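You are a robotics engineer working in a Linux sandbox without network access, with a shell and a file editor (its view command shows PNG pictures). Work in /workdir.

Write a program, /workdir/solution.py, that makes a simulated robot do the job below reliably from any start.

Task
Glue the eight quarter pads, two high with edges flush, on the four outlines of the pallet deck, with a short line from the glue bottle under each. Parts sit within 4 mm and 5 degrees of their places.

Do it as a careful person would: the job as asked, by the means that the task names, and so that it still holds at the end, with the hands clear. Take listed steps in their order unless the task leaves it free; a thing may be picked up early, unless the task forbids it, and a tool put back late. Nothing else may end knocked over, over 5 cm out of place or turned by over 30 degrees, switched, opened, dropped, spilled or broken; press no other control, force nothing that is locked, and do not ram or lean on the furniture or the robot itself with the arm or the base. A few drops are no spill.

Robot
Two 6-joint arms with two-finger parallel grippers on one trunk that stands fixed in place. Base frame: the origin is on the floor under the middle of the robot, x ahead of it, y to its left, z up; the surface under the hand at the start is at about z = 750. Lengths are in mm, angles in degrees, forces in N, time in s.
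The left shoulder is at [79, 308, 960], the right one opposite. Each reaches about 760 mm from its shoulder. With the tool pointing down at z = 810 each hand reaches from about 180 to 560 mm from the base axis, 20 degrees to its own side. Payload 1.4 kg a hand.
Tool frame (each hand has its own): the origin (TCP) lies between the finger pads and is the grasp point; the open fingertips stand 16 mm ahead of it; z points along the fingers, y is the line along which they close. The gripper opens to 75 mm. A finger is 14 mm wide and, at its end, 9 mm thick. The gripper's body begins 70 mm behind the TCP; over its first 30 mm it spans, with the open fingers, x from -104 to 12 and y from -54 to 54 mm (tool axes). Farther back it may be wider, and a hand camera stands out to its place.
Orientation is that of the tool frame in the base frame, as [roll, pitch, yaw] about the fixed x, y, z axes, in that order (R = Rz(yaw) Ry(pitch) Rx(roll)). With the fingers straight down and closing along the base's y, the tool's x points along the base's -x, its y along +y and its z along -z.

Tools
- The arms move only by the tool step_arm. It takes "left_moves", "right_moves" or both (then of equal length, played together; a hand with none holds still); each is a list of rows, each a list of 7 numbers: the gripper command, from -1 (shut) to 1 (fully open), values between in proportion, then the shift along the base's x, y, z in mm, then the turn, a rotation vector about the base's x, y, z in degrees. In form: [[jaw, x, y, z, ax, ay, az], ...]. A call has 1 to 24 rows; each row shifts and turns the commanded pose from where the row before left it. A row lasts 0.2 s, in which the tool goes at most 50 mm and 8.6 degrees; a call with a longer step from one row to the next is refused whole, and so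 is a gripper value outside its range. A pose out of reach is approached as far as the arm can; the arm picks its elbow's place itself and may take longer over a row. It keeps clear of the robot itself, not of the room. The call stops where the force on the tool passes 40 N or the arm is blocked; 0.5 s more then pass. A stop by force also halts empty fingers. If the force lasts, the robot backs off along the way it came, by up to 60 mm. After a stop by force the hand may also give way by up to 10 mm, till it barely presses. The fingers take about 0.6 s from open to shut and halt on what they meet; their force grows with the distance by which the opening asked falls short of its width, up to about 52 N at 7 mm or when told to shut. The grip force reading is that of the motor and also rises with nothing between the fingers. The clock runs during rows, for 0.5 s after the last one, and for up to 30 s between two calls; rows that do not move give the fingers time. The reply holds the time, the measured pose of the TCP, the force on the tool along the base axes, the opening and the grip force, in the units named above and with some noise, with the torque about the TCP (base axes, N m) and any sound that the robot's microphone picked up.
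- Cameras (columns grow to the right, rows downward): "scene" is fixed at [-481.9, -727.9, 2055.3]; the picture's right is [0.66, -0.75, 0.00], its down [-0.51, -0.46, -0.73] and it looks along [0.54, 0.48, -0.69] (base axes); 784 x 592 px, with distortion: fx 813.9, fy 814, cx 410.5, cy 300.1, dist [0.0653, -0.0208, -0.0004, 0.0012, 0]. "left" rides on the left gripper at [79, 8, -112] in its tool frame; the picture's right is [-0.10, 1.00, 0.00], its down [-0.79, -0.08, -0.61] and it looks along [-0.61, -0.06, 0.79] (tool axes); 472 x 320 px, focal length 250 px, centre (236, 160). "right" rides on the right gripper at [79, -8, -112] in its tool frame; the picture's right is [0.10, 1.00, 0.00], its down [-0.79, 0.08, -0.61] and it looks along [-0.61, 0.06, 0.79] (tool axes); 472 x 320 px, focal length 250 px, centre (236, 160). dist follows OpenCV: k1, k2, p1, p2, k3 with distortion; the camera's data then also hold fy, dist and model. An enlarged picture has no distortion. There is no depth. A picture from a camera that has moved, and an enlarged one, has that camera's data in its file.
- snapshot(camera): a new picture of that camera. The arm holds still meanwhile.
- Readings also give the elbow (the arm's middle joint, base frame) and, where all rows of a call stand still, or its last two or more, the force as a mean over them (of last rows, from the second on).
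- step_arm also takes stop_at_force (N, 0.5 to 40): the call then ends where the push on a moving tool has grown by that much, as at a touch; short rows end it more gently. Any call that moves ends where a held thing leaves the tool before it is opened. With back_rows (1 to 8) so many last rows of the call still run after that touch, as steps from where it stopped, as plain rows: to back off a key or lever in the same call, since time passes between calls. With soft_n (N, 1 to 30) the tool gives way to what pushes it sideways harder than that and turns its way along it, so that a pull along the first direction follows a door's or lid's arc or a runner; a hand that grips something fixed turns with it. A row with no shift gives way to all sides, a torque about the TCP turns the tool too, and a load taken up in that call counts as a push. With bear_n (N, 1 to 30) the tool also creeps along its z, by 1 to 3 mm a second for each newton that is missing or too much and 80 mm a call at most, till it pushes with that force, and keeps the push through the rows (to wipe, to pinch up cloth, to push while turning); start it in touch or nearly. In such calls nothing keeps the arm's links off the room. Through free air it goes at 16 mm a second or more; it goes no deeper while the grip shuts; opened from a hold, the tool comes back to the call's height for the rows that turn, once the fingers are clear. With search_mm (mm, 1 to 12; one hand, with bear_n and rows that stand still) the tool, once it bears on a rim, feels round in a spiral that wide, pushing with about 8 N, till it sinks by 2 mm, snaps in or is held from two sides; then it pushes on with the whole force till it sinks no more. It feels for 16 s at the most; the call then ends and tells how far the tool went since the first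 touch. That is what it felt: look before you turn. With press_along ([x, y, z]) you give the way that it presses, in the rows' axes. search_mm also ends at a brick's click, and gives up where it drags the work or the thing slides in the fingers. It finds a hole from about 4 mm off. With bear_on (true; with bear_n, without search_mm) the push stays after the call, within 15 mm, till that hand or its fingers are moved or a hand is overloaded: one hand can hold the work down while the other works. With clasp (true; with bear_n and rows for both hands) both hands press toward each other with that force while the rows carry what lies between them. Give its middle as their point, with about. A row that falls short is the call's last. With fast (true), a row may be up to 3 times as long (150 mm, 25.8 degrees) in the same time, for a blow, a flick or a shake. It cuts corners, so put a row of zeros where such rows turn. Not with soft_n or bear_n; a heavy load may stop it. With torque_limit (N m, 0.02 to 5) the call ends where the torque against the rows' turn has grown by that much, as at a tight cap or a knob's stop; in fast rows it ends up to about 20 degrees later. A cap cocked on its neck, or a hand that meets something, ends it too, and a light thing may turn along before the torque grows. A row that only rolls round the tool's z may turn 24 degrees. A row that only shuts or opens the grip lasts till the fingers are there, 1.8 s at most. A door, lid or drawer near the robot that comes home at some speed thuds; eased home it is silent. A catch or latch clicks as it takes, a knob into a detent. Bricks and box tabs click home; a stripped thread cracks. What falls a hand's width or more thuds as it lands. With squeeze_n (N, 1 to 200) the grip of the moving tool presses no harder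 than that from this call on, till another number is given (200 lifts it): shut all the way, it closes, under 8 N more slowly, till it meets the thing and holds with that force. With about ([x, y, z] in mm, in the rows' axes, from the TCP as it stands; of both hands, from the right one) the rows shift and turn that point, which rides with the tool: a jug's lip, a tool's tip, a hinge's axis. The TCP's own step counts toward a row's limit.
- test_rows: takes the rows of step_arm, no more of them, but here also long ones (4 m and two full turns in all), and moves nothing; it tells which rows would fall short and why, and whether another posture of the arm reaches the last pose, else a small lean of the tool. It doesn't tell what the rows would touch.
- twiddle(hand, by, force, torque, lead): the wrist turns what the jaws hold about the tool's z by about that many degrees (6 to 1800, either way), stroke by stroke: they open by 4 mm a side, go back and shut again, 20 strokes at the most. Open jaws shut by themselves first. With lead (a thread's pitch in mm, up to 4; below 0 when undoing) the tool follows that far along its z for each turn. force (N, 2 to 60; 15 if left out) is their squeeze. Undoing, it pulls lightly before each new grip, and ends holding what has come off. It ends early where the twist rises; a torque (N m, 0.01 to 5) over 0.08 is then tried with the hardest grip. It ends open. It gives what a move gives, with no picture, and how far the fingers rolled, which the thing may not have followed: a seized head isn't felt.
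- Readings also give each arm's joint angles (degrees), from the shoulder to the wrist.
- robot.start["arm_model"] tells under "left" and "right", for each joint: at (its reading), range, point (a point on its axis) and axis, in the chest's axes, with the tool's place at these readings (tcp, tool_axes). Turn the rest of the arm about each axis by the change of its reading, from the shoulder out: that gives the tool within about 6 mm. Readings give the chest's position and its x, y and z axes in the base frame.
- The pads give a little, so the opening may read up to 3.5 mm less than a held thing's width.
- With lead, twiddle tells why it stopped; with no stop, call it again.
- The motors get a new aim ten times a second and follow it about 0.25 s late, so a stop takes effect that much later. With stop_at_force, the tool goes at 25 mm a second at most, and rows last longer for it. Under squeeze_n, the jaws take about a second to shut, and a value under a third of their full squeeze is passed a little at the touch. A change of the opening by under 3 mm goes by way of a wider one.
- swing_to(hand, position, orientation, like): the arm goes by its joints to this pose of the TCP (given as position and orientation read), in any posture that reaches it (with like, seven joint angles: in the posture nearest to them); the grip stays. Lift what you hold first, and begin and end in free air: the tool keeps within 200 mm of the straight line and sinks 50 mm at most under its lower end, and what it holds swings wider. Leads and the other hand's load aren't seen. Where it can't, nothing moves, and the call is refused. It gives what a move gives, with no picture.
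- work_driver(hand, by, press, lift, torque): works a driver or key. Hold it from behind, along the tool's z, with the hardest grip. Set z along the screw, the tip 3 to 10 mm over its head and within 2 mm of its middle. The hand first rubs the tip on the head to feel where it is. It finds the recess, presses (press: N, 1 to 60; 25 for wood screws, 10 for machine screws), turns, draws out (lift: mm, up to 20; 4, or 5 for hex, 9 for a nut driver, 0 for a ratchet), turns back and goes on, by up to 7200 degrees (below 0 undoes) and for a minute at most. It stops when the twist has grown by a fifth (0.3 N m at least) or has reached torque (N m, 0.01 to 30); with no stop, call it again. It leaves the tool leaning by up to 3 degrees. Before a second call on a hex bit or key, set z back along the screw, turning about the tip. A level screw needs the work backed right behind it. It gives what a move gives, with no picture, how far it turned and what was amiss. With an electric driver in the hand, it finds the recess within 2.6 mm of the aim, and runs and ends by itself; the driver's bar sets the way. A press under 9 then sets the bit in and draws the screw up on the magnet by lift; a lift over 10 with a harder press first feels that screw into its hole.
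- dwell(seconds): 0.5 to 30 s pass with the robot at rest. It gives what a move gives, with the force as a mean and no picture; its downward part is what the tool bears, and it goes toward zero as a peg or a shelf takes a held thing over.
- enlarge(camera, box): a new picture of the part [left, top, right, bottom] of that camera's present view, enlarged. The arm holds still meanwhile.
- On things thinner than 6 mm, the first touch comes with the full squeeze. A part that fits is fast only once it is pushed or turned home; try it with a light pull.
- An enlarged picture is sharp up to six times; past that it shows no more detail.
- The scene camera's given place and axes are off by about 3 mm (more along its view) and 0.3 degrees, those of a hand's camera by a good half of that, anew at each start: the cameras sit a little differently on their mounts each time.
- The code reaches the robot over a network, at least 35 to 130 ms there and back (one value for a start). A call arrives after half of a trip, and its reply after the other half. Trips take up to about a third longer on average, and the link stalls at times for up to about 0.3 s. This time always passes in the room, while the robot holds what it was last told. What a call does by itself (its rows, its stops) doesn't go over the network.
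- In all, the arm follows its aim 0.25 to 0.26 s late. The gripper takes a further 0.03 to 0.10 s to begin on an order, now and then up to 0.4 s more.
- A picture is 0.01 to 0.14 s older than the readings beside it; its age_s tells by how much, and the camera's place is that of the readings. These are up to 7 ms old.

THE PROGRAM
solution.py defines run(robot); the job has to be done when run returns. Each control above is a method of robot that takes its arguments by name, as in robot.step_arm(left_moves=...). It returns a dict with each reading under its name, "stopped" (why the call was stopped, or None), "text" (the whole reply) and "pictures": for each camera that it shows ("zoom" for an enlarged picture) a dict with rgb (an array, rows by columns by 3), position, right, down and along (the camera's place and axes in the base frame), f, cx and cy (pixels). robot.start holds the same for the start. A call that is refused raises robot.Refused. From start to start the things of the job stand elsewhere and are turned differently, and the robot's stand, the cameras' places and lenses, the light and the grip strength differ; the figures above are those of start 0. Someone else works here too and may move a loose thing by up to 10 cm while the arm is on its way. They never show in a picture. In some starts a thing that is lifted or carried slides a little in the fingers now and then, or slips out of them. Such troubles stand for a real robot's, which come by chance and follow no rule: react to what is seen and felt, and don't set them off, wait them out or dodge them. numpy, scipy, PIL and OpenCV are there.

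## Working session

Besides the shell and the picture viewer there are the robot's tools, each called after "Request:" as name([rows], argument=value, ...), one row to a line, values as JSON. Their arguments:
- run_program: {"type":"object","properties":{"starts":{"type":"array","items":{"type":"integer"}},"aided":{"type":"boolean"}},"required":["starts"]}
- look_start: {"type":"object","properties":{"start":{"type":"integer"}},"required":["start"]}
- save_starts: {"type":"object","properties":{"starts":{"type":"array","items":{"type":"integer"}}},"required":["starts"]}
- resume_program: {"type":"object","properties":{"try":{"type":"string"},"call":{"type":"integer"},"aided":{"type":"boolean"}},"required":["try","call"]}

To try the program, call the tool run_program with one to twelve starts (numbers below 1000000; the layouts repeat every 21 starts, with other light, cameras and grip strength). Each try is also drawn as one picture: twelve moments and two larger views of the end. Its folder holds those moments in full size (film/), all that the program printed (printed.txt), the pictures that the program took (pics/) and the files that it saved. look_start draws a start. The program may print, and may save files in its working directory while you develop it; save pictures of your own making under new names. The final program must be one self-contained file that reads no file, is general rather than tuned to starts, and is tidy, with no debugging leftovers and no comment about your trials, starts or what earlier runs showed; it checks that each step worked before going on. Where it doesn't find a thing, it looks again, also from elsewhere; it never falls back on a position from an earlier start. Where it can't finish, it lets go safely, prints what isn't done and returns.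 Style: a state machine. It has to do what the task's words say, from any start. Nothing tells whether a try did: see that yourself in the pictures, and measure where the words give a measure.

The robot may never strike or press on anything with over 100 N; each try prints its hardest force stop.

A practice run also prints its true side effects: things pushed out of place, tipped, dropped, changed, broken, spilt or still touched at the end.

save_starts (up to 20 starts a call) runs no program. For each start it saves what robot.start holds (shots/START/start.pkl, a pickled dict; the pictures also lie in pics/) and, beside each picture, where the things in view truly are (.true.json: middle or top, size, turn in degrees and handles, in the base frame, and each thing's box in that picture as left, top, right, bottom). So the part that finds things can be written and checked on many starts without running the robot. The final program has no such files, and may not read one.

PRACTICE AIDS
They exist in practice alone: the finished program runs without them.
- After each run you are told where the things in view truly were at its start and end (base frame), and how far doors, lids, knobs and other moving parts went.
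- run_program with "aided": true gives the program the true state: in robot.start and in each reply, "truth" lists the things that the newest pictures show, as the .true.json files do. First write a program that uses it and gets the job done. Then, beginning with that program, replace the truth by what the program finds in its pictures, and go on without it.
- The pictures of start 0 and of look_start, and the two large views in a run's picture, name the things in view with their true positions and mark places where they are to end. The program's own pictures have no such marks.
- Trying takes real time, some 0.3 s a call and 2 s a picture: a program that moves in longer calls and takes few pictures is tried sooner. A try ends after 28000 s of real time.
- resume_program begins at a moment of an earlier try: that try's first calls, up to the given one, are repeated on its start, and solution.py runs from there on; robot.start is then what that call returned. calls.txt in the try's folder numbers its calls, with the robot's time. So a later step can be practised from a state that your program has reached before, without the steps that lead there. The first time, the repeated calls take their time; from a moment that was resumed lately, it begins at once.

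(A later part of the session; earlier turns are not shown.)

```bash
cd /workdir; ls; ls src dev | head -150; cat src/10_base* src/20_vision*
```

```text
dev
pics
runs
shots
solution.py
src
start0
tmp
dev:
__pycache__
an1.pkl
an1.py
an2.py
an3.py
an4.py
an5.py
b_collect.py
b_test.py
b_test2.py
build.sh
cal.pkl
dropdata.py
e.py
e1.py
e2.py
e_bond.py
e_bond2.py
e_truth.py
ed.py
ends.txt
f1.py
f2.py
f3.py
f4.py
f5.py
fallen.py
g1.py
g2.py
g3.py
g4.py
g_collect.py
g_show.py
g_test.py
job.py
job_old.py
l_collect.py
l_test.py
l_test2.py
l_test3.py
l_test4.py
land_collect.py
land_lib.py
layouts.py
lib0.py
lint.py
logwrap.py
m1.py
m10.py
m11.py
m2.py
m3.py
m4.py
m5.py
m6.py
m7.py
m8.py
m9.py
m_collect.py
m_lib.py
reach.py
rect.py
resume.py
s_test.py
score.py
sightdbg.py
t1.py
t10.py
t11.py
t12.py
t13.py
t14.py
t15.py
t16.py
t17.py
t18.py
t19.py
t2.py
t20.py
t21.py
t22.py
t23.py
t24.py
t25.py
t26.py
t27.py
t28.py
t29.py
t3.py
t30.py
t31.py
t32.py
t33.py
t34.py
t35.py
t36.py
t37.py
t38.py
t39.py
t4.py
t40.py
t41.py
t42.py
t43.py
t44.py
t45.py
t46.py
t47.py
t48.py
t49.py
t5.py
t50.py
t51.py
t52.py
t53.py
t54.py
t55.py
t56.py
t57.py
t58.py
t59.py
t6.py
t60.py
t61.py
t62.py
t63.py
t64.py
t65.py
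t66.py
t7.py
t8.py
t9.py
t_cal.py
t_deck0.py
t_det.py
t_det2.py
t_plan.py
t_sight.py
util.py
vis0.py
x_body.py
x_collect.py
x_dropdata.py
x_dropper.py
x_droprun.py
x_exp1.py
x_far.py
x_look.py
x_plate.py
"""Glue eight quarter pads, two high and flush, on the four outlines of the pallet deck.

The job is a state machine (class Job, at the end). Lengths are in mm and angles in degrees.
Poses are 4 x 4 matrices in the base frame; most helpers also take stacks of them.
"""
import re
from collections import namedtuple
from dataclasses import dataclass
from functools import partial
from itertools import product

import cv2
import numpy as np
from numpy.linalg import inv, norm
from scipy.optimize import least_squares, linear_sum_assignment
from scipy.spatial.transform import Rotation

# ------------------------------------------------------------------------------------ the things

TABLE = 750.0
PAD = np.array([50.0, 26.5, 15.0])          # half sizes; a pad's frame lies in its middle
LINER = 1.2                                 # the thickness of its top and bottom sheets
DECK = np.array([150.0, 100.0, 7.5])        # half sizes; the deck's frame lies on its top
DECK_TOP = 773.0
PROPPED = 4.4                               # the deck's slope with its far part on the jig's stops
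OUTLINES = [(x, y) for y in (61.5, -61.5) for x in (-88.0, 88.0)]
OUTLINE = (51.5, 28.0)                      # half sizes, to the middle of the printed line
BOTTLE_RADIUS = 21.0                        # the bottle's frame lies at its tip, which points down
BOTTLE_LENGTH = 142.0
LABEL = (78.0, 128.0)                       # the black band, measured from the tip
BOTTLE_GRIP = 88.0                          # where the fingers take it, near its weight's middle
HOLDER_FLOOR, HOLDER_RIM = 768.0, 821.0
BENCH = ((-425.0, 470.0), (-150.0, 380.0))  # the free work top round the deck, in the deck's frame


class Trouble(Exception):
    """A step didn't work as it should."""


# -------------------------------------------------------------------------------------- geometry

X, Y, Z = 0, 1, 2


def shift(x=0.0, y=0.0, z=0.0):
    offset = np.stack(np.broadcast_arrays(x, y, z), -1)
    pose = np.tile(np.eye(4), offset.shape[:-1] + (1, 1))
    pose[..., :3, 3] = offset
    return pose


def turn(axis, degrees):
    angle = np.radians(degrees)
    pose = np.tile(np.eye(4), np.shape(angle) + (1, 1))
    i, j = (axis + 1) % 3, (axis + 2) % 3
    pose[..., i, i] = pose[..., j, j] = np.cos(angle)
    pose[..., j, i], pose[..., i, j] = np.sin(angle), -np.sin(angle)
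    return pose


def twist(step):
    """The pose for a shift and a rotation vector (six numbers)."""
    step = np.asarray(step, float)
    pose = shift(*step[..., :3].T)
    pose[..., :3, :3] = Rotation.from_rotvec(step[..., 3:], degrees=True).as_matrix()
    return pose


def untwist(pose):
    rotation = Rotation.from_matrix(pose[..., :3, :3]).as_rotvec(degrees=True)
    return np.concatenate([pose[..., :3, 3], rotation], -1)


def step_between(a, b):
    """The shift and the turn, along the base axes, that lead from one pose to another."""
    step = untwist(b @ inv(a))
    step[..., :3] = b[..., :3, 3] - a[..., :3, 3]
    return step


def apply(pose, points):
    return np.asarray(points) @ np.swapaxes(pose[..., :3, :3], -1, -2) + pose[..., None, :3, 3]


def flat(x, y, z, yaw=0.0):
    return shift(x, y, z) @ turn(Z, yaw)


def heading(vector):
    return np.degrees(np.arctan2(vector[..., 1], vector[..., 0]))


def levelled(pose, z):
    return flat(pose[0, 3], pose[1, 3], z, heading(pose[:3, 0]))


def apart(a, b):
    """The distance between two poses as seen from above."""
    return norm(a[..., :2, 3] - b[..., :2, 3], axis=-1)


def likeness(poses, others):
    """For each pose: 1 for each of the others that it equals, and less for one that it is near to."""
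    return sum(np.exp(-norm((poses - other)[..., :3, :] * [90, 90, 90, 1], axis=(-2, -1)) / 35) for other in others)


def raised(pose, by):
    return shift(z=by) @ pose


def combinations(*values):
    return np.array(list(product(*values)), float).T


def pointing(tilt):
    """Fingers down and leaning towards +x by tilt, with the camera on the -x side."""
    return turn(Y, 180.0 - np.asarray(tilt))


# An upright solid in its own frame: a box of half sizes `half`, its sides rounded out by `radius`.
Solid = namedtuple("Solid", "pose half radius", defaults=(0.0,))


def block(frame, xs, ys, zs):
    low, high = np.array([xs, ys, zs], float).T
    return Solid(frame @ shift(*(low + high) / 2), (high - low) / 2)


def column(place, radius, bottom, top):
    middle = shift(place[0, 3], place[1, 3], (bottom + top) / 2)
    return Solid(middle, np.array([0.0, 0.0, (top - bottom) / 2]), radius)


def distance(points, solids):
    """The signed distance from each point to the nearest of the solids."""
    def outside(a, b):
        return np.hypot(np.maximum(a, 0), np.maximum(b, 0)) + np.minimum(np.maximum(a, b), 0)

    nearest = np.full(points.shape[:-1], np.inf)
    for pose, half, radius in solids:
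        d = np.abs((points - pose[:3, 3]) @ pose[:3, :3]) - half
        nearest = np.minimum(nearest, outside(outside(d[..., 0], d[..., 1]) - radius, d[..., 2]))
    return nearest


def rim(half, spacing, gap=0.0):
    """Points along the sides of a rectangle at z = 0, and their outward normals."""
    points, normals = [], []
    for axis, sign in product((X, Y), (-1, 1)):
        length = half[1 - axis] - gap
        for along in np.linspace(-length, length, int(2 * length / spacing) + 1):
            normals.append(sign * np.eye(3)[axis])
            points.append(normals[-1] * half[axis] + np.eye(3)[1 - axis] * along)
    return np.array(points), np.array(normals)


# ------------------------------------------------------------------------------------ kinematics

UPPER_ARM, FOREARM, FOREARM_BEND = 264.0, np.hypot(245, 60), np.degrees(np.arctan2(60, 245))
WRIST_TO_TCP = shift(44.0, 0.0, 166.3)
LONGEST_SPAN = 513.5        # from shoulder to forearm's end; the elbow is never quite straight
JOINT_RANGE = np.array([[-148, -88, FOREARM_BEND + 12, -86, 3, -117], [173, 118, 173, 86, 177, 117]])
JOINT_STIFFNESS = np.array([80, 80, 80, 10, 10, 10.0])      # N m per radian
JOINT_FRICTION = np.array([0.24, 0.72, 0.52, 0.46, 0.28, 0.38])   # as a lag in degrees
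FINGERTIP = 16.0
SHELF = block(np.eye(4), (-78, 161), (-431, 431), (802, 864))    # the robot's own shoulder plate


def finger(sign, opening):
    """The corners of one finger's cross-sections, in the tool frame."""
    sections = ((FINGERTIP, -7, 7, 9), (0, -17, 7, 9), (-22, -39, 9, 13),
                (-42, -65, 10, 19), (-49, -93, 11, 21), (-70, -93, 12, 27))
    return np.array([(x, sign * (opening / 2 + y), z)
                     for z, back, front, thick in sections for x in (back, front) for y in (0, thick)])


class Chain:
    """The kinematics of one arm (side 1: left, -1: right), whose stand may be a little off."""

    def __init__(self, side, stand_error=np.zeros(6)):
        self.side = side
        self.stand = shift(60.0, 300.0 * side, 960.0) @ twist(stand_error)

    def links(self, q):
        """The frames of shoulder, elbow, forearm's end, wrist and tool."""
        q = np.moveaxis(np.asarray(q), -1, 0)
        shoulder = self.stand @ turn(Z, -self.side * q[0]) @ shift(20.0)
        elbow = shoulder @ turn(Y, q[1]) @ shift(z=UPPER_ARM)
        forearm = elbow @ turn(Y, q[2] - 90) @ shift(245.0, 0.0, 60.0)
        wrist = forearm @ turn(Y, q[3] - 90) @ shift(z=-74.0)
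        hand = wrist @ turn(X, self.side * (q[4] - 90)) @ turn(Z, self.side * q[5]) @ turn(Y, 180.0)
        return shoulder, elbow, forearm, wrist, hand @ WRIST_TO_TCP

    def forward(self, q):
        return self.links(q)[-1]

    def inverse(self, pose):
        """The joint angles for a tool pose; out of reach, the arm is stretched towards it."""
        def corner(a, b, opposite):
            return np.degrees(np.arccos(np.clip((a * a + b * b - opposite ** 2) / (2 * a * b), -1, 1)))

        hand = inv(self.stand) @ pose @ inv(WRIST_TO_TCP)
        wrist = hand[..., :3, 3]
        swing = heading(wrist)
        r = turn(Z, -swing) @ hand @ turn(Y, 180.0)
        pitch = np.arctan2(r[..., 0, 2], r[..., 2, 2])
        lean = -np.degrees(np.arcsin(np.clip(r[..., 1, 2], -1, 1)))
        spin = np.degrees(np.arctan2(r[..., 1, 0], r[..., 1, 1]))
        out = norm(wrist[..., :2], axis=-1) - 20 + 74 * np.sin(pitch)
        up = wrist[..., 2] + 74 * np.cos(pitch)
        span = np.minimum(np.hypot(out, up), LONGEST_SPAN)
        shoulder = np.degrees(np.arctan2(out, up)) - corner(UPPER_ARM, span, FOREARM)
        elbow = 180 - corner(UPPER_ARM, FOREARM, span) + FOREARM_BEND
        nod = np.degrees(pitch) - shoulder - elbow + 180
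        return np.stack([-self.side * swing, shoulder, elbow, nod, 90 + self.side * lean, self.side * spin], -1)

    def weight_moments(self, q):
        """How hard the arm's own weight bears on each joint, in rough units."""
        frames = self.links(q)
        r = [(frame[..., :3, 3] * frames[0][..., :3, 0]).sum(-1) / 100 for frame in frames]
        masses = [((r[0] + r[1]) / 2, 1.4), ((r[1] + r[2]) / 2, 1.0), (r[3], 0.8), ((r[3] + r[4]) / 2, 0.7)]
        moments = [sum((at - r[j]) * mass for at, mass in masses[j:]) for j in range(3)]
        sideways = 0.6 * self.side * (frames[4][..., :3, 2] * frames[0][..., :3, 1]).sum(-1)
        return np.stack([0 * sideways, *moments, sideways, 0 * sideways], -1)

    def give(self, q, force, point):
        """How far the joints give way when the hand exerts a force at a point of the tool frame."""
        places = apply(self.forward(q[:, None] + np.vstack([np.zeros(6), 0.01 * np.eye(6)])), [point])[:, :, 0]
        levers = (places[:, 1:] - places[:, :1]) / np.radians(0.01) / 1000
        return np.degrees(levers @ np.asarray(force, float) / JOINT_STIFFNESS)

    def guard_gap(self, q, opening):
        """How far the fingers are from where the robot, which goes by its motors, shuns its own shelf."""
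        sections = np.reshape([finger(sign, opening) for sign in (-1, 1)], (2, -1, 4, 3))
        points = np.linspace(sections[:, :-1], sections[:, 1:], 3).reshape(-1, 3)
        points[points[:, X] > 0, X] *= 0.6
        return distance(apply(self.forward(q), points), [SHELF]).min(-1) - 7.5

    def clearance(self, q, opening, solids, load=None):
        """The gap between the solids and balls that cover the arm, its hand and what that holds."""
        shoulder, elbow, forearm, wrist, tool = self.links(q)
        hand = [(*point, 1.5) for sign in (-1, 1) for point in finger(sign, opening)]
        hand += [(x, y, -87, 21) for x in (-88, -60, -32, -4) for y in (-45, -15, 15, 45)]
        hand += [(-44, 0, -128, 42), (-44, 0, -166, 42), (40, 0, -115, 16), (84, 0, -119, 29)]
        hand = np.array(hand, float) if load is None else np.vstack([hand, load])
        centres = np.concatenate([apply(tool, hand[:, :3]), apply(wrist, [(55, 0, 0)]), apply(elbow, [(0, 0, 0)]),
                                  apply(forearm, [(0, 0, 0), (-70, 0, 0), (-140, 0, 0)])], -2)
        upper_arm = np.linspace(raised(shoulder, -90.0)[..., :3, 3], elbow[..., :3, 3], 8, axis=-2)
        camera = apply(tool, [(84, 0, -119)])
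        camera_gap = np.minimum(norm(upper_arm - camera, axis=-1).min(-1) - 104, camera[..., 0, Z] - 26 - TABLE)
        return np.minimum((distance(centres, solids) - np.r_[hand[:, 3], 44, 50, 45, 40, 40]).min(-1), camera_gap)


# ---------------------------------------------------------------------------------------- vision

# Points on the edges of a model, with the way along each edge, the way out, and what it looks like.
Edges = namedtuple("Edges", "points along outward respond")
Fit = namedtuple("Fit", "pose shown found information")


def camera_pose(picture):
    pose = shift(*picture["position"])
    pose[:3, :3] = np.array([picture["right"], picture["down"], picture["along"]]).T
    return pose


def shape_of(solid):
    """Points all over the box round a solid."""
    return apply(solid.pose, combinations(*[np.linspace(-1, 1, 7)] * 3).T * (solid.half + [solid.radius, solid.radius, 0]))


class View:
    """A picture, the pose of its camera, and the part of it that the robot's own hand leaves free."""

    def __init__(self, picture, camera, body, fingers):
        self.rgb = np.asarray(picture["rgb"], np.float32)
        self.smooth = cv2.GaussianBlur(self.rgb, (0, 0), 0.7)
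        self.camera, self.eye = camera, camera[:3, 3]
        self.focal = np.array([picture["f"], picture.get("fy", picture["f"])])
        self.centre = np.array([picture["cx"], picture["cy"]]) - 0.5
        self.dist = picture.get("dist", np.zeros(5))
        self.frame = np.zeros(self.rgb.shape[:2], np.uint8)
        self.frame[3:-3, 3:-3] = 1
        self.beyond_body = self.without(body, self.frame)
        self.free = self.without(fingers, self.beyond_body)

    def pixels(self, points):
        local = (points - self.eye) @ self.camera[:3, :3]
        ray = np.clip(local[..., :2] / np.maximum(local[..., 2:], 1.0), -3, 3)
        u, v = ray[..., 0], ray[..., 1]
        k1, k2, p1, p2, k3 = self.dist
        r = np.minimum(u * u + v * v, 0.6)
        gain = 1 + r * (k1 + r * (k2 + r * k3))
        bent = np.stack([u * gain + 2 * p1 * u * v + p2 * (r + 2 * u * u),
                         v * gain + 2 * p2 * u * v + p1 * (r + 2 * v * v)], -1)
        return bent * self.focal + self.centre

    def without(self, shapes, mask=None, margin=2):
        """The free part of the picture, less these convex shapes (each a set of points) and a margin."""
        mask = (self.free if mask is None else mask).copy()
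        for shape in shapes:
            ahead = shape[(shape - self.eye) @ self.camera[:3, 2] > 0]
            if len(ahead):
                outline = cv2.convexHull(np.round(self.pixels(ahead)).astype(np.int32))
< truncated lines 464-601 >
... outline, which is all that shows of it round a laid pad."""
    points, normals = rim(np.add(OUTLINE, 1.3), 4.0, 3.0)
    return flat_edges(view, frame, apply(place, points), -normals, dark_border, mask)


def top_edges(view, frame, pad=np.eye(4), mask=None):
    """The edges of the top of a pad, whose pose is given in `frame`."""
    points, normals = rim(PAD, 4.0, 3.0)
    return flat_edges(view, frame, apply(pad @ shift(z=PAD[Z]), points), normals @ pad[:3, :3].T, cardboard_edge, mask)


def by_contrast(view, frame, edges):
    """Split the edges of a top into strong ones, over a side face in view, and those that may be faint."""
    points, along, outward, _ = edges
    towards = apply(inv(frame), [view.eye]) - points
    strong = (towards * outward).sum(1) > 0.12 * norm(towards, axis=1)
    return [Edges(points[strong] - [0, 0, LINER / 2], along[strong], outward[strong], cardboard_edge),
            Edges(points[~strong], along[~strong], outward[~strong], faint_edge)]


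def rectangles(view, evidence, plane, area, half, cell, least):
    """Rectangles in an area of a level plane that the evidence (an image, -1 to 1) fills, best first."""
    xs, ys = (np.arange(low - 60, high + 60, cell) for low, high in area)
    points = apply(plane, np.stack(np.broadcast_arrays(xs, ys[:, None], 0.0), -1))
    steep = view.eye[Z] - plane[Z, 3] > 0.25 * norm(points - view.eye, axis=-1)
    plan = (view.sample(evidence, view.pixels(points)) * steep).astype(np.float32)
    size = int(norm(half[:2]) / cell) + 5
    u, v = np.meshgrid(*[np.arange(-size, size + 1) * cell] * 2)
    angles = np.arange(0, 180, 10.0)
    scores = []
    for angle in np.radians(angles):
        beyond = np.maximum(np.abs(u * np.cos(angle) + v * np.sin(angle)) - half[X],
                            np.abs(v * np.cos(angle) - u * np.sin(angle)) - half[Y])
        inside, round_it = beyond < 0, (beyond > 0.5 * cell) & (beyond < 3 * cell)
        pattern = inside / inside.sum() - 0.6 * round_it / round_it.sum()
        scores.append(cv2.filter2D(plan, -1, pattern.astype(np.float32), borderType=cv2.BORDER_CONSTANT))
    best, which = np.max(scores, 0), np.argmax(scores, 0)
    found = []
    while best.max() > least and len(found) < 14:
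        row, col = np.unravel_index(best.argmax(), best.shape)
        found.append(plane @ flat(xs[col], ys[row], 0.0, angles[which[row, col]]))
        best[np.hypot(xs - xs[col], ys[:, None] - ys[row]) < 1.7 * half[Y]] = -1
    return found


def fit_deck(view, guess):
    """The bare deck near a rough guess, by its four outlines; None if they aren't there."""
    def model(pose):
        return [outline_edges(view, pose, shift(x, y)) for x, y in OUTLINES]

    starts = [guess @ shift(x, y) for x, y in ((0, 0), (12, 0), (-12, 0), (0, 12), (0, -12))]
    fits = [track(view, start, model, (30, 30, 20, 4, 4, 6), (12, 12, 8, 5, 3, 2.5)) for start in starts]
    fit = max(fits, key=lambda fit: fit.found)
    return fit if fit.found > max(110, 0.5 * fit.shown) else None


def deck_candidates(view):
    """Large cardboard rectangles within the robot's reach, with their y axes away from it."""
    found = rectangles(view, view.cardboard() * view.free, shift(z=DECK_TOP), ((0, 750), (-750, 750)), DECK + 8, 7.0, 0.3)
    found = [pose for pose in found if norm(pose[:2, 3]) < 720][:3]
    return [pose if pose[:2, 1] @ pose[:2, 3] > 0 else pose @ turn(Z, 180.0) for pose in found]


def fit_pad(view, guess, spread=(15, 15, 2, 0.3, 0.3, 15), reaches=(8, 5, 3, 2.5), mask=None, least=42):
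    """A loose pad near a guess; None unless most of its top's edges are found."""
    fit = track(view, guess, lambda pose: [top_edges(view, pose, mask=mask)], spread, reaches)
    if fit.found < max(least, 0.7 * fit.shown):
        return None
    points, normals = rim(PAD, 10.0, 6.0)
    towards = apply(inv(fit.pose), [view.eye]) - points
    facing = (towards * normals).sum(1) > 0.2 * norm(towards, axis=1)
    top = view.sample(view.rgb, view.pixels(apply(fit.pose, points - 8 * normals + [0, 0, PAD[Z]])))[:, 0]
    sides = view.sample(view.rgb, view.pixels(apply(fit.pose, points)))[facing, 0]
    return fit if len(sides) == 0 or np.median(sides) < 0.75 * np.median(top) else None


def agreement(view, edges, poses, gap):
    """For each pose, how well the picture shows cardboard that ends at these edges (0 to 1),
    going by the colours `gap` pixels to either side."""
    at = view.pixels(apply(poses, edges.points))
    along = view.pixels(apply(poses, edges.points + edges.along)) - at
    across = along[..., ::-1] * [gap, -gap] / (norm(along, axis=-1, keepdims=True) + 1e-9)
    out = view.pixels(apply(poses[0], edges.points + edges.outward)) - at[0]
    across *= np.sign((out * across[0]).sum(-1, keepdims=True))
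    inside, outside = view.sample(view.smooth, at - across), view.sample(view.smooth, at + across)
    tinted = np.clip((orange(inside) / (inside[..., 0] + 8) - 0.25) / 0.15, 0, 1)
    return (tinted * np.tanh(norm(np.log((outside + 8) / (inside + 8)), axis=-1) / 0.5)).mean(1)


def search(rate, guess, spread):
    """Find a thing far from a guess, by trying many poses and closing in on the best of them.
    `rate(poses, gap)` scores poses, with a leeway of so many pixels."""
    random, spread = np.random.default_rng(0), np.asarray(spread, float)
    best = np.zeros((1, 6))
    for scatter, gap in ((1.0, 6.0), (0.35, 4.5), (0.2, 3.0), (0.12, 2.0), (0.07, 1.5), (0.04, 1.5)):
        states = best[random.integers(len(best), size=1500)] + scatter * spread * random.normal(size=(1500, 6))
        states[:len(best)] = best
        scores = rate(guess @ twist(states), gap)
        order = np.argsort(0.004 * ((states / (spread + 1e-6)) ** 2).sum(1) - scores)[:40]
        best = states[order]
    return guess @ twist(best[0]), scores[order[0]]


def held_edges(view, pose):
    """The edges of a held pad: those of its top and, where its near end shows, of both liners there."""
    points, along, outward, _ = top_edges(view, pose, mask=view.beyond_body)
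    if apply(inv(pose), [view.eye])[0, X] < -PAD[X]:
        points[outward[:, X] < 0, Z] -= LINER
    if apply(inv(pose), [view.eye])[0, X] < -PAD[X] - 10:
        low = np.linspace(-PAD, PAD * [-1, 1, -1], 22)[1:-1]
        low = low[view.shows(apply(pose, low), view.frame)]
        points, along, outward = map(np.vstack, ((points, low), (along, 0 * low + [0, 1, 0]), (outward, 0 * low + [0, 0, -1])))
    return Edges(points, along, outward, cardboard_end)


def fit_held_pad(view, guess):
    """The pad between the fingers: where it should be, unless the picture clearly shows that it has slid."""
    def fit_within(spread):
        pose, score = search(partial(agreement, view, held_edges(view, guess)), guess, spread)
        return track(view, pose, lambda pose: [held_edges(view, pose)], (1.5, 0.5, 1.5, 0.3, 1.0, 0.3), (3, 2.5, 2)), score

    (fit, score), (slid, slid_score) = fit_within((2.5, 1.5, 2.5, 0.4, 0.7, 0.5)), fit_within((3.0, 1.5, 6.0, 0.4, 6.0, 0.5))
    if slid_score > score + 0.06 and slid.found >= fit.found:
        fit, score = slid, slid_score
    return fit if score > 0.5 and fit.found >= 0.4 * fit.shown else None


def follow_slide(view, pose):
    """The pose of a held pad: the given one, unless the picture shows that it has slid down."""
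    slides = np.r_[0, -3:28:0.5]
    scores = agreement(view, held_edges(view, pose), pose @ shift(z=-slides), 1.0)
    slide = slides[scores.argmax()]
    if slide <= 1.5 or scores.max() < scores[np.abs(slides) <= 1].max() + 0.05:
        return pose
    return track(view, pose @ shift(z=-slide), lambda pose: [held_edges(view, pose)],
                 (1.0, 0.3, 1.0, 0.1, 0.6, 0.2), (3, 2.5, 2)).pose


def pad_has_gone(view, pose):
    """Whether the near end of a pad's top, right under the hand, is no longer where it was."""
    points, along, outward, respond = held_edges(view, pose)
    near = outward[:, X] < 0
    if near.sum() < 6 or apply(inv(pose), [view.eye])[0, X] > -PAD[X] - 10:
        return False
    offsets, _ = measure(view, pose, Edges(points[near], along[near], outward[near], respond), 9)
    return (np.abs(offsets) < 7).sum() < 0.5 * near.sum()


def pad_lies_at(view, pose, mask):
    """Whether the edges of a pad's top show at this pose, where its dark sides set them off."""
    edges = by_contrast(view, pose, top_edges(view, pose, mask=mask))[0]
    return len(edges.points) >= 6 and (np.abs(measure(view, pose, edges, 7)[0]) < 4).sum() >= 0.5 * len(edges.points)


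def find_fallen_pad(views, near, supports):
    """A pad that rests anyhow on the supports, by several pictures; None unless they clearly show one."""
    sides, normals = rim(PAD, 13.0, 6.0)
    edges = Edges(sides + PAD * [0, 0, 1], np.cross([0, 0, 1.0], normals), normals, None)
    top = combinations((-38, -13, 13, 38), (-15, 0, 15), [PAD[Z]]).T
    textures = [view.textures() for view in views]

    def gap(poses):
        return np.abs(distance(apply(poses, np.vstack([sides, top * [1.3, 1.7, -1], top[1::3] * [1, 1, 0]])), supports).min(-1))

    def rate(poses, leeway):
        scores = []
        for view, (smooth, rough) in zip(views, textures):
            towards = apply(inv(poses), [view.eye]) - sides
            facing = np.clip((towards * normals).sum(-1) / norm(towards, axis=-1) - 0.1, 0, 0.5)
            scores.append(agreement(view, edges, poses, leeway)
                          + 0.4 * view.sample(smooth, view.pixels(apply(poses, top))).mean(-1)
                          + (facing * (4 * view.sample(rough, view.pixels(apply(poses, sides))) - 2)).mean(-1))
        return np.mean(scores, 0) - 0.04 * np.maximum(gap(poses) - 1.5 * leeway, 0)

    x, y, z, yaw = combinations(*[np.arange(-156, 157, 12)] * 2, (20, 38, 53, 68, 98), np.arange(0, 180, 15))
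    poses = flat(near[X, 3] + x, near[Y, 3] + y, TABLE + z, yaw)
    poses = poses[gap(poses) < 14]
    scores, found = np.concatenate([rate(part, 7.0) for part in np.array_split(poses, 4)]), []
    for _ in range(6):
        best = poses[scores.argmax()]
        found.append(search(rate, best, (8, 8, 7, 12, 9, 7)))
        scores[likeness(poses, [best]) > 0.3] = -np.inf
    pose, score = max(found, key=lambda item: item[1])
    return pose if score > 0.95 else None


def glue_on(view, surface):
    """For each millimetre along a pad's place, how many across it are white."""
    x, y = np.meshgrid(np.arange(-45.0, 46), np.arange(-22.0, 23))
    colour = view.sample(view.rgb, view.pixels(apply(surface, np.stack([x, y, 0 * x + 1], -1))))
    blue = colour[..., 2] / (colour[..., 0] + 1)
    return ((blue > np.median(blue) + 0.2) & (colour[..., 2] > 1.25 * np.median(colour[..., 2]))).sum(0)


def bottle_edges(view, pose, pivot=0.0):
    """The two ends of the bottle's black band and the bottle's sides, in a frame `pivot` above its tip."""
    eye = apply(inv(pose), [view.eye])[0]
    edge_on = np.degrees(np.arccos(BOTTLE_RADIUS / max(norm(eye[:2]), BOTTLE_RADIUS)))
    ends = combinations(np.linspace(-0.75, 0.75, 13) * edge_on, LABEL)
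    sides = combinations((-edge_on, edge_on), np.r_[56:76:3, 82:126:5])
    groups = []
    for (angle, z), respond in ((ends, label_edge), (sides, faint_edge)):
        frames = flat(0.0, 0.0, z - pivot, heading(eye) + angle) @ shift(BOTTLE_RADIUS)
        frames = frames[view.shows(apply(pose, frames[:, :3, 3]))]
        radial, around, up, points = np.moveaxis(frames[:, :3], -1, 0)
        away = up * np.sign(points[:, Z:] + pivot - np.mean(LABEL))
        groups.append(Edges(points, around, away, respond) if respond is label_edge else Edges(points, up, radial, respond))
    return groups


def shade(view, bottles, heights):
    """For each of these poses of the bottle, how light its near side is at those heights."""
    facing = bottles @ turn(Z, heading(apply(inv(bottles), [view.eye])[:, 0]))
    z, angle = combinations(heights, np.radians([-50, -17, 17, 50]))
    points = apply(facing, np.c_[BOTTLE_RADIUS * np.cos(angle), BOTTLE_RADIUS * np.sin(angle), z])
    return np.percentile(view.sample(view.rgb, view.pixels(points)).mean(-1), 40, axis=1)


def fit_bottle(view, guess, spread=(15, 15, 1.5, 0.3, 0.3, 0), reaches=(8, 5, 3, 2.5), share=0.7):
    fit = track(view, guess, lambda pose: bottle_edges(view, pose), spread, reaches)
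    return fit if fit.found >= max(20, share * fit.shown) else None


def fit_held_bottle(view, guess):
    """The bottle between the fingers, where it should be or else slid and turned some way."""
    pivot = shift(z=BOTTLE_GRIP)
    hinge = inv(guess)[:3, :3] @ view.tool[:3, Y]
    fits = []
    for pitch in (0, -10, 10):
        poses = guess @ pivot @ twist([0, 0, 0, *pitch * hinge]) @ inv(pivot) @ shift(z=np.arange(-56.0, 12))
        body = np.min([shade(view, poses, [LABEL[0] - below]) for below in (2, 6, 10)], 0)
        start = poses[np.argmax(body / (shade(view, poses, [LABEL[0] + 2, LABEL[0] + 5]) + 15))]
        fits.append(track(view, start @ pivot, lambda pose: bottle_edges(view, pose, BOTTLE_GRIP),
                          (4, 2, 4, 1.5, 5, 0), (12, 8, 5, 3, 2.5)))
        if fits[0].found >= max(30, 0.85 * fits[0].shown):
            break
    fit = max(fits, key=lambda fit: fit.found - 0.5 * fit.shown)
    return fit._replace(pose=fit.pose @ inv(pivot)) if fit.found >= max(20, 0.55 * fit.shown) else None


def find_bottle(view, frame):
    """The bottle, upright in its holder, anywhere on the bench; None if the picture doesn't show it."""
    x, y = combinations(*[np.arange(*span, 4.0) for span in BENCH])
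    tips = apply(frame, np.c_[x, y, 0 * x + HOLDER_FLOOR - TABLE])
    caps = (tips + [0, 0, BOTTLE_LENGTH]).reshape(len(np.unique(x)), -1, 3)
    colour = view.sample(view.rgb, view.pixels(caps)).reshape(-1, 3)
    tips = tips[view.shows(caps).ravel() & (colour.min(1) > 0.7 * colour.max(1)) & (colour.min(1) > 110)]
    if not len(tips):
        return None
    poses = shift(*tips.T)
    band = np.maximum(shade(view, poses, [LABEL[0] + 5, LABEL[0] + 9]), shade(view, poses, [LABEL[1] - 5, LABEL[1] - 9]))
    score = np.minimum(shade(view, poses, [LABEL[0] - 6]), shade(view, poses, [LABEL[1] + 6])) / (band + 15)
    for _ in range(3):
        best = poses[score.argmax()]
        fit = fit_bottle(view, best) if score.max() > 1.3 else None
        if fit and fit.shown > 45:
            return fit
        score[apart(poses, best) < 25] = 0
    return None


def find_pads(view, frame, deck, hidden=()):
    """The pads that lie flat on the bench, as far as the picture shows them beside the hidden shapes."""
    mask = view.without(hidden)
    evidence = view.cardboard() * view.without([shape_of(Solid(deck, DECK + [10, 12, -7]))], mask)
    found = []
    for top in rectangles(view, evidence, raised(frame, 2 * PAD[Z]), BENCH, PAD, 4.0, 0.65):
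        fit = fit_pad(view, raised(top, -PAD[Z]), mask=mask)
        if fit and all(apart(fit.pose, other) > 45 for other in found):
            found.append(fit.pose)
    return found
```

```bash
cd /workdir; sed -n 28,180p src/20_vision*
```

```text
        self.centre = np.array([picture["cx"], picture["cy"]]) - 0.5
        self.dist = picture.get("dist", np.zeros(5))
        self.frame = np.zeros(self.rgb.shape[:2], np.uint8)
        self.frame[3:-3, 3:-3] = 1
        self.beyond_body = self.without(body, self.frame)
        self.free = self.without(fingers, self.beyond_body)

    def pixels(self, points):
        local = (points - self.eye) @ self.camera[:3, :3]
        ray = np.clip(local[..., :2] / np.maximum(local[..., 2:], 1.0), -3, 3)
        u, v = ray[..., 0], ray[..., 1]
        k1, k2, p1, p2, k3 = self.dist
        r = np.minimum(u * u + v * v, 0.6)
        gain = 1 + r * (k1 + r * (k2 + r * k3))
        bent = np.stack([u * gain + 2 * p1 * u * v + p2 * (r + 2 * u * u),
                         v * gain + 2 * p2 * u * v + p1 * (r + 2 * v * v)], -1)
        return bent * self.focal + self.centre

    def without(self, shapes, mask=None, margin=2):
        """The free part of the picture, less these convex shapes (each a set of points) and a margin."""
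        mask = (self.free if mask is None else mask).copy()
        for shape in shapes:
            ahead = shape[(shape - self.eye) @ self.camera[:3, 2] > 0]
            if len(ahead):
                outline = cv2.convexHull(np.round(self.pixels(ahead)).astype(np.int32))
                cv2.fillConvexPoly(mask, outline, 0)
                cv2.polylines(mask, [outline], True, 0, 2 * margin + 1)
        return mask

    def sample(self, image, pixels):
        grid = pixels.reshape(-1, pixels.shape[-2], 2).astype(np.float32)
        return cv2.remap(image, grid, None, cv2.INTER_LINEAR).reshape(pixels.shape[:-1] + image.shape[2:])

    def shows(self, points, mask=None):
        return self.sample(self.free if mask is None else mask, self.pixels(points)) > 0

    def cardboard(self):
        """From -1 to 1 for each pixel: how much it looks like a lit cardboard top."""
        rgb = cv2.GaussianBlur(self.rgb, (0, 0), 0.8)
        amount = orange(rgb)
        tinted = amount > 0.35 * rgb[..., 0] + 5
        bright = np.percentile(amount[tinted], 92) if tinted.any() else 255.0
        return (np.clip((amount / bright - 0.35) * 5, 0, 1) * tinted * 2 - 1).astype(np.float32)

    def textures(self):
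        """From 0 to 1 for each pixel: how much it looks like smooth cardboard, and like a pad's open side."""
        red = self.smooth[..., 0] + 10
        contrast = cv2.GaussianBlur(cv2.morphologyEx(np.log(red), cv2.MORPH_GRADIENT, np.ones((3, 3))), (0, 0), 1.5)
        rough = np.clip((contrast - 0.05) / 0.12, 0, 1)
        tinted = np.clip((orange(self.smooth) / red - 0.15) / 0.15, 0, 1) * self.free
        return tinted * (1 - rough), cv2.dilate(tinted, np.ones((5, 5))) * np.maximum(rough, -0.5 * self.cardboard())


def orange(rgb):
    return rgb[..., 0] - rgb[..., 2]


def first_run(marks):
    """In each row, the first unbroken run of marks."""
    return marks & (np.cumsum((np.cumsum(marks, 1) > 0) & ~marks, 1) == 0)


# Each of the next six rates every place along colour profiles that cross an edge outwards
# (two samples a pixel); zero means "not here".

def printed_line(profiles):
    level = np.log(profiles[..., 0] + 5)
    dip = np.minimum(level[:, :-12], level[:, 12:]) - level[:, 6:-6]
    tinted = orange(profiles) > 0.3 * profiles[..., 0] + 5
    return dip * (dip > 0.03) * tinted[:, :-12] * tinted[:, 12:]


def cardboard_edge(profiles):
    amount = orange(profiles)
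    inside = amount[:, 3:-9]
    drop = inside - amount[:, 9:-3]
    sharp = (drop > 0.13 * inside + 3) & (amount[:, :-12] > 0.55 * amount.max(1, keepdims=True))
    return drop * first_run(sharp & (amount[:, :-12] > 0.3 * profiles[:, :-12, 0] + 5))


def dark_border(profiles):
    amount = orange(profiles)
    drop = (amount[:, 3:-9] - amount[:, 9:-3]) * (amount[:, :-12] > 0.3 * profiles[:, :-12, 0] + 5)
    depth = drop / (np.abs(amount[:, 3:-9]) + 8)
    return drop * first_run(depth > np.maximum(0.17, 0.42 * depth.max(1, keepdims=True)))


def cardboard_end(profiles):
    amount = orange(profiles)
    drop = amount[:, 4:-8] - amount[:, 8:-4]
    return drop * (drop > 0.12 * amount[:, 4:-8] + 2.5)


def faint_edge(profiles):
    level = np.log(profiles + 8)
    step = norm(level[:, 8:-4] - level[:, 4:-8], axis=-1)
    return np.sqrt(step) * (step > 0.05)


def label_edge(profiles):
    level = profiles.mean(-1)
    rise = level[:, 9:-3] - level[:, 3:-9]
    return rise * (rise > 0.2 * level[:, 3:-9] + 4) / (level[:, :-12] + 30)


def measure(view, pose, edges, reach):
    """For the edges found within `reach` pixels: how far off they lie, and how a twist moves them."""
    at = view.pixels(apply(pose, edges.points))
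    along = view.pixels(apply(pose, edges.points + 0.1 * edges.along)) - at
    along /= norm(along, axis=1, keepdims=True) + 1e-9
    across = along[:, ::-1] * [1, -1]
    out = view.pixels(apply(pose, edges.points + 0.1 * edges.outward)) - at
    across *= np.sign((across * out).sum(1, keepdims=True))
    steps = np.arange(-reach - 3, reach + 3.1, 0.5)
    grid = at[:, None] + steps[:, None] * across[:, None]
    profiles = sum(view.sample(view.rgb, grid + k * along[:, None]) for k in (-1.5, 0, 1.5)) / 3
    response = edges.respond(cv2.GaussianBlur(profiles, (7, 1), 1.2))
    steps = steps[6:-6]
    peak = (response * np.exp(-0.5 * (steps / reach) ** 2)).argmax(1)
    near = response * (np.abs(np.arange(len(steps)) - peak[:, None]) <= 4)
    weight = np.maximum(near - 0.5 * near.max(1, keepdims=True), 0)
    found = (weight.sum(1) > 0) & (peak > 0) & (peak < len(steps) - 1)
    offset = (weight * steps).sum(1) / (weight.sum(1) + 1e-9)
    moved = view.pixels(apply(pose @ twist(np.eye(6) * 0.01), edges.points))
    slope = ((moved - at) * across).sum(-1).T / 0.01
    return offset[found], slope[found]


def track(view, pose, model, spread, reaches=(8, 5, 3, 2.5)):
    """Fit a model to the picture. `model(pose)` lists its edges in view; `spread` is the doubt
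    about the given pose, for the shift along and the turn about its own axes."""
    prior = np.diag(1 / (np.asarray(spread, float) + 1e-4) ** 2)
    state = np.zeros(6)
    for reach in reaches:
        now = pose @ twist(state)
        groups = [edges for edges in model(now) if len(edges.points)]
        if not groups:
            return Fit(pose, 0, 0, prior)
        offset, slope = (np.concatenate(part) for part in zip(*[measure(view, now, e, reach) for e in groups]))
        step, scale = np.zeros(6), float(reach)
        for _ in range(6):
            weight = 1 / (1 + ((offset - slope @ step) / scale) ** 2) ** 2
            information = slope.T @ (slope * weight[:, None]) + prior
            step = np.linalg.solve(information, slope.T @ (offset * weight) - prior @ state)
            scale = max(0.7 * scale, reach / 3)
        state += step
    found = int((np.abs(offset - slope @ step) < 1.0).sum())
    return Fit(pose @ twist(state), sum(len(edges.points) for edges in groups), found, information)


def flat_edges(view, pose, points, normals, respond, mask):
    keep = view.shows(apply(pose, points), mask)
    return Edges(points[keep], np.cross([0, 0, 1.0], normals[keep]), normals[keep], respond)
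```

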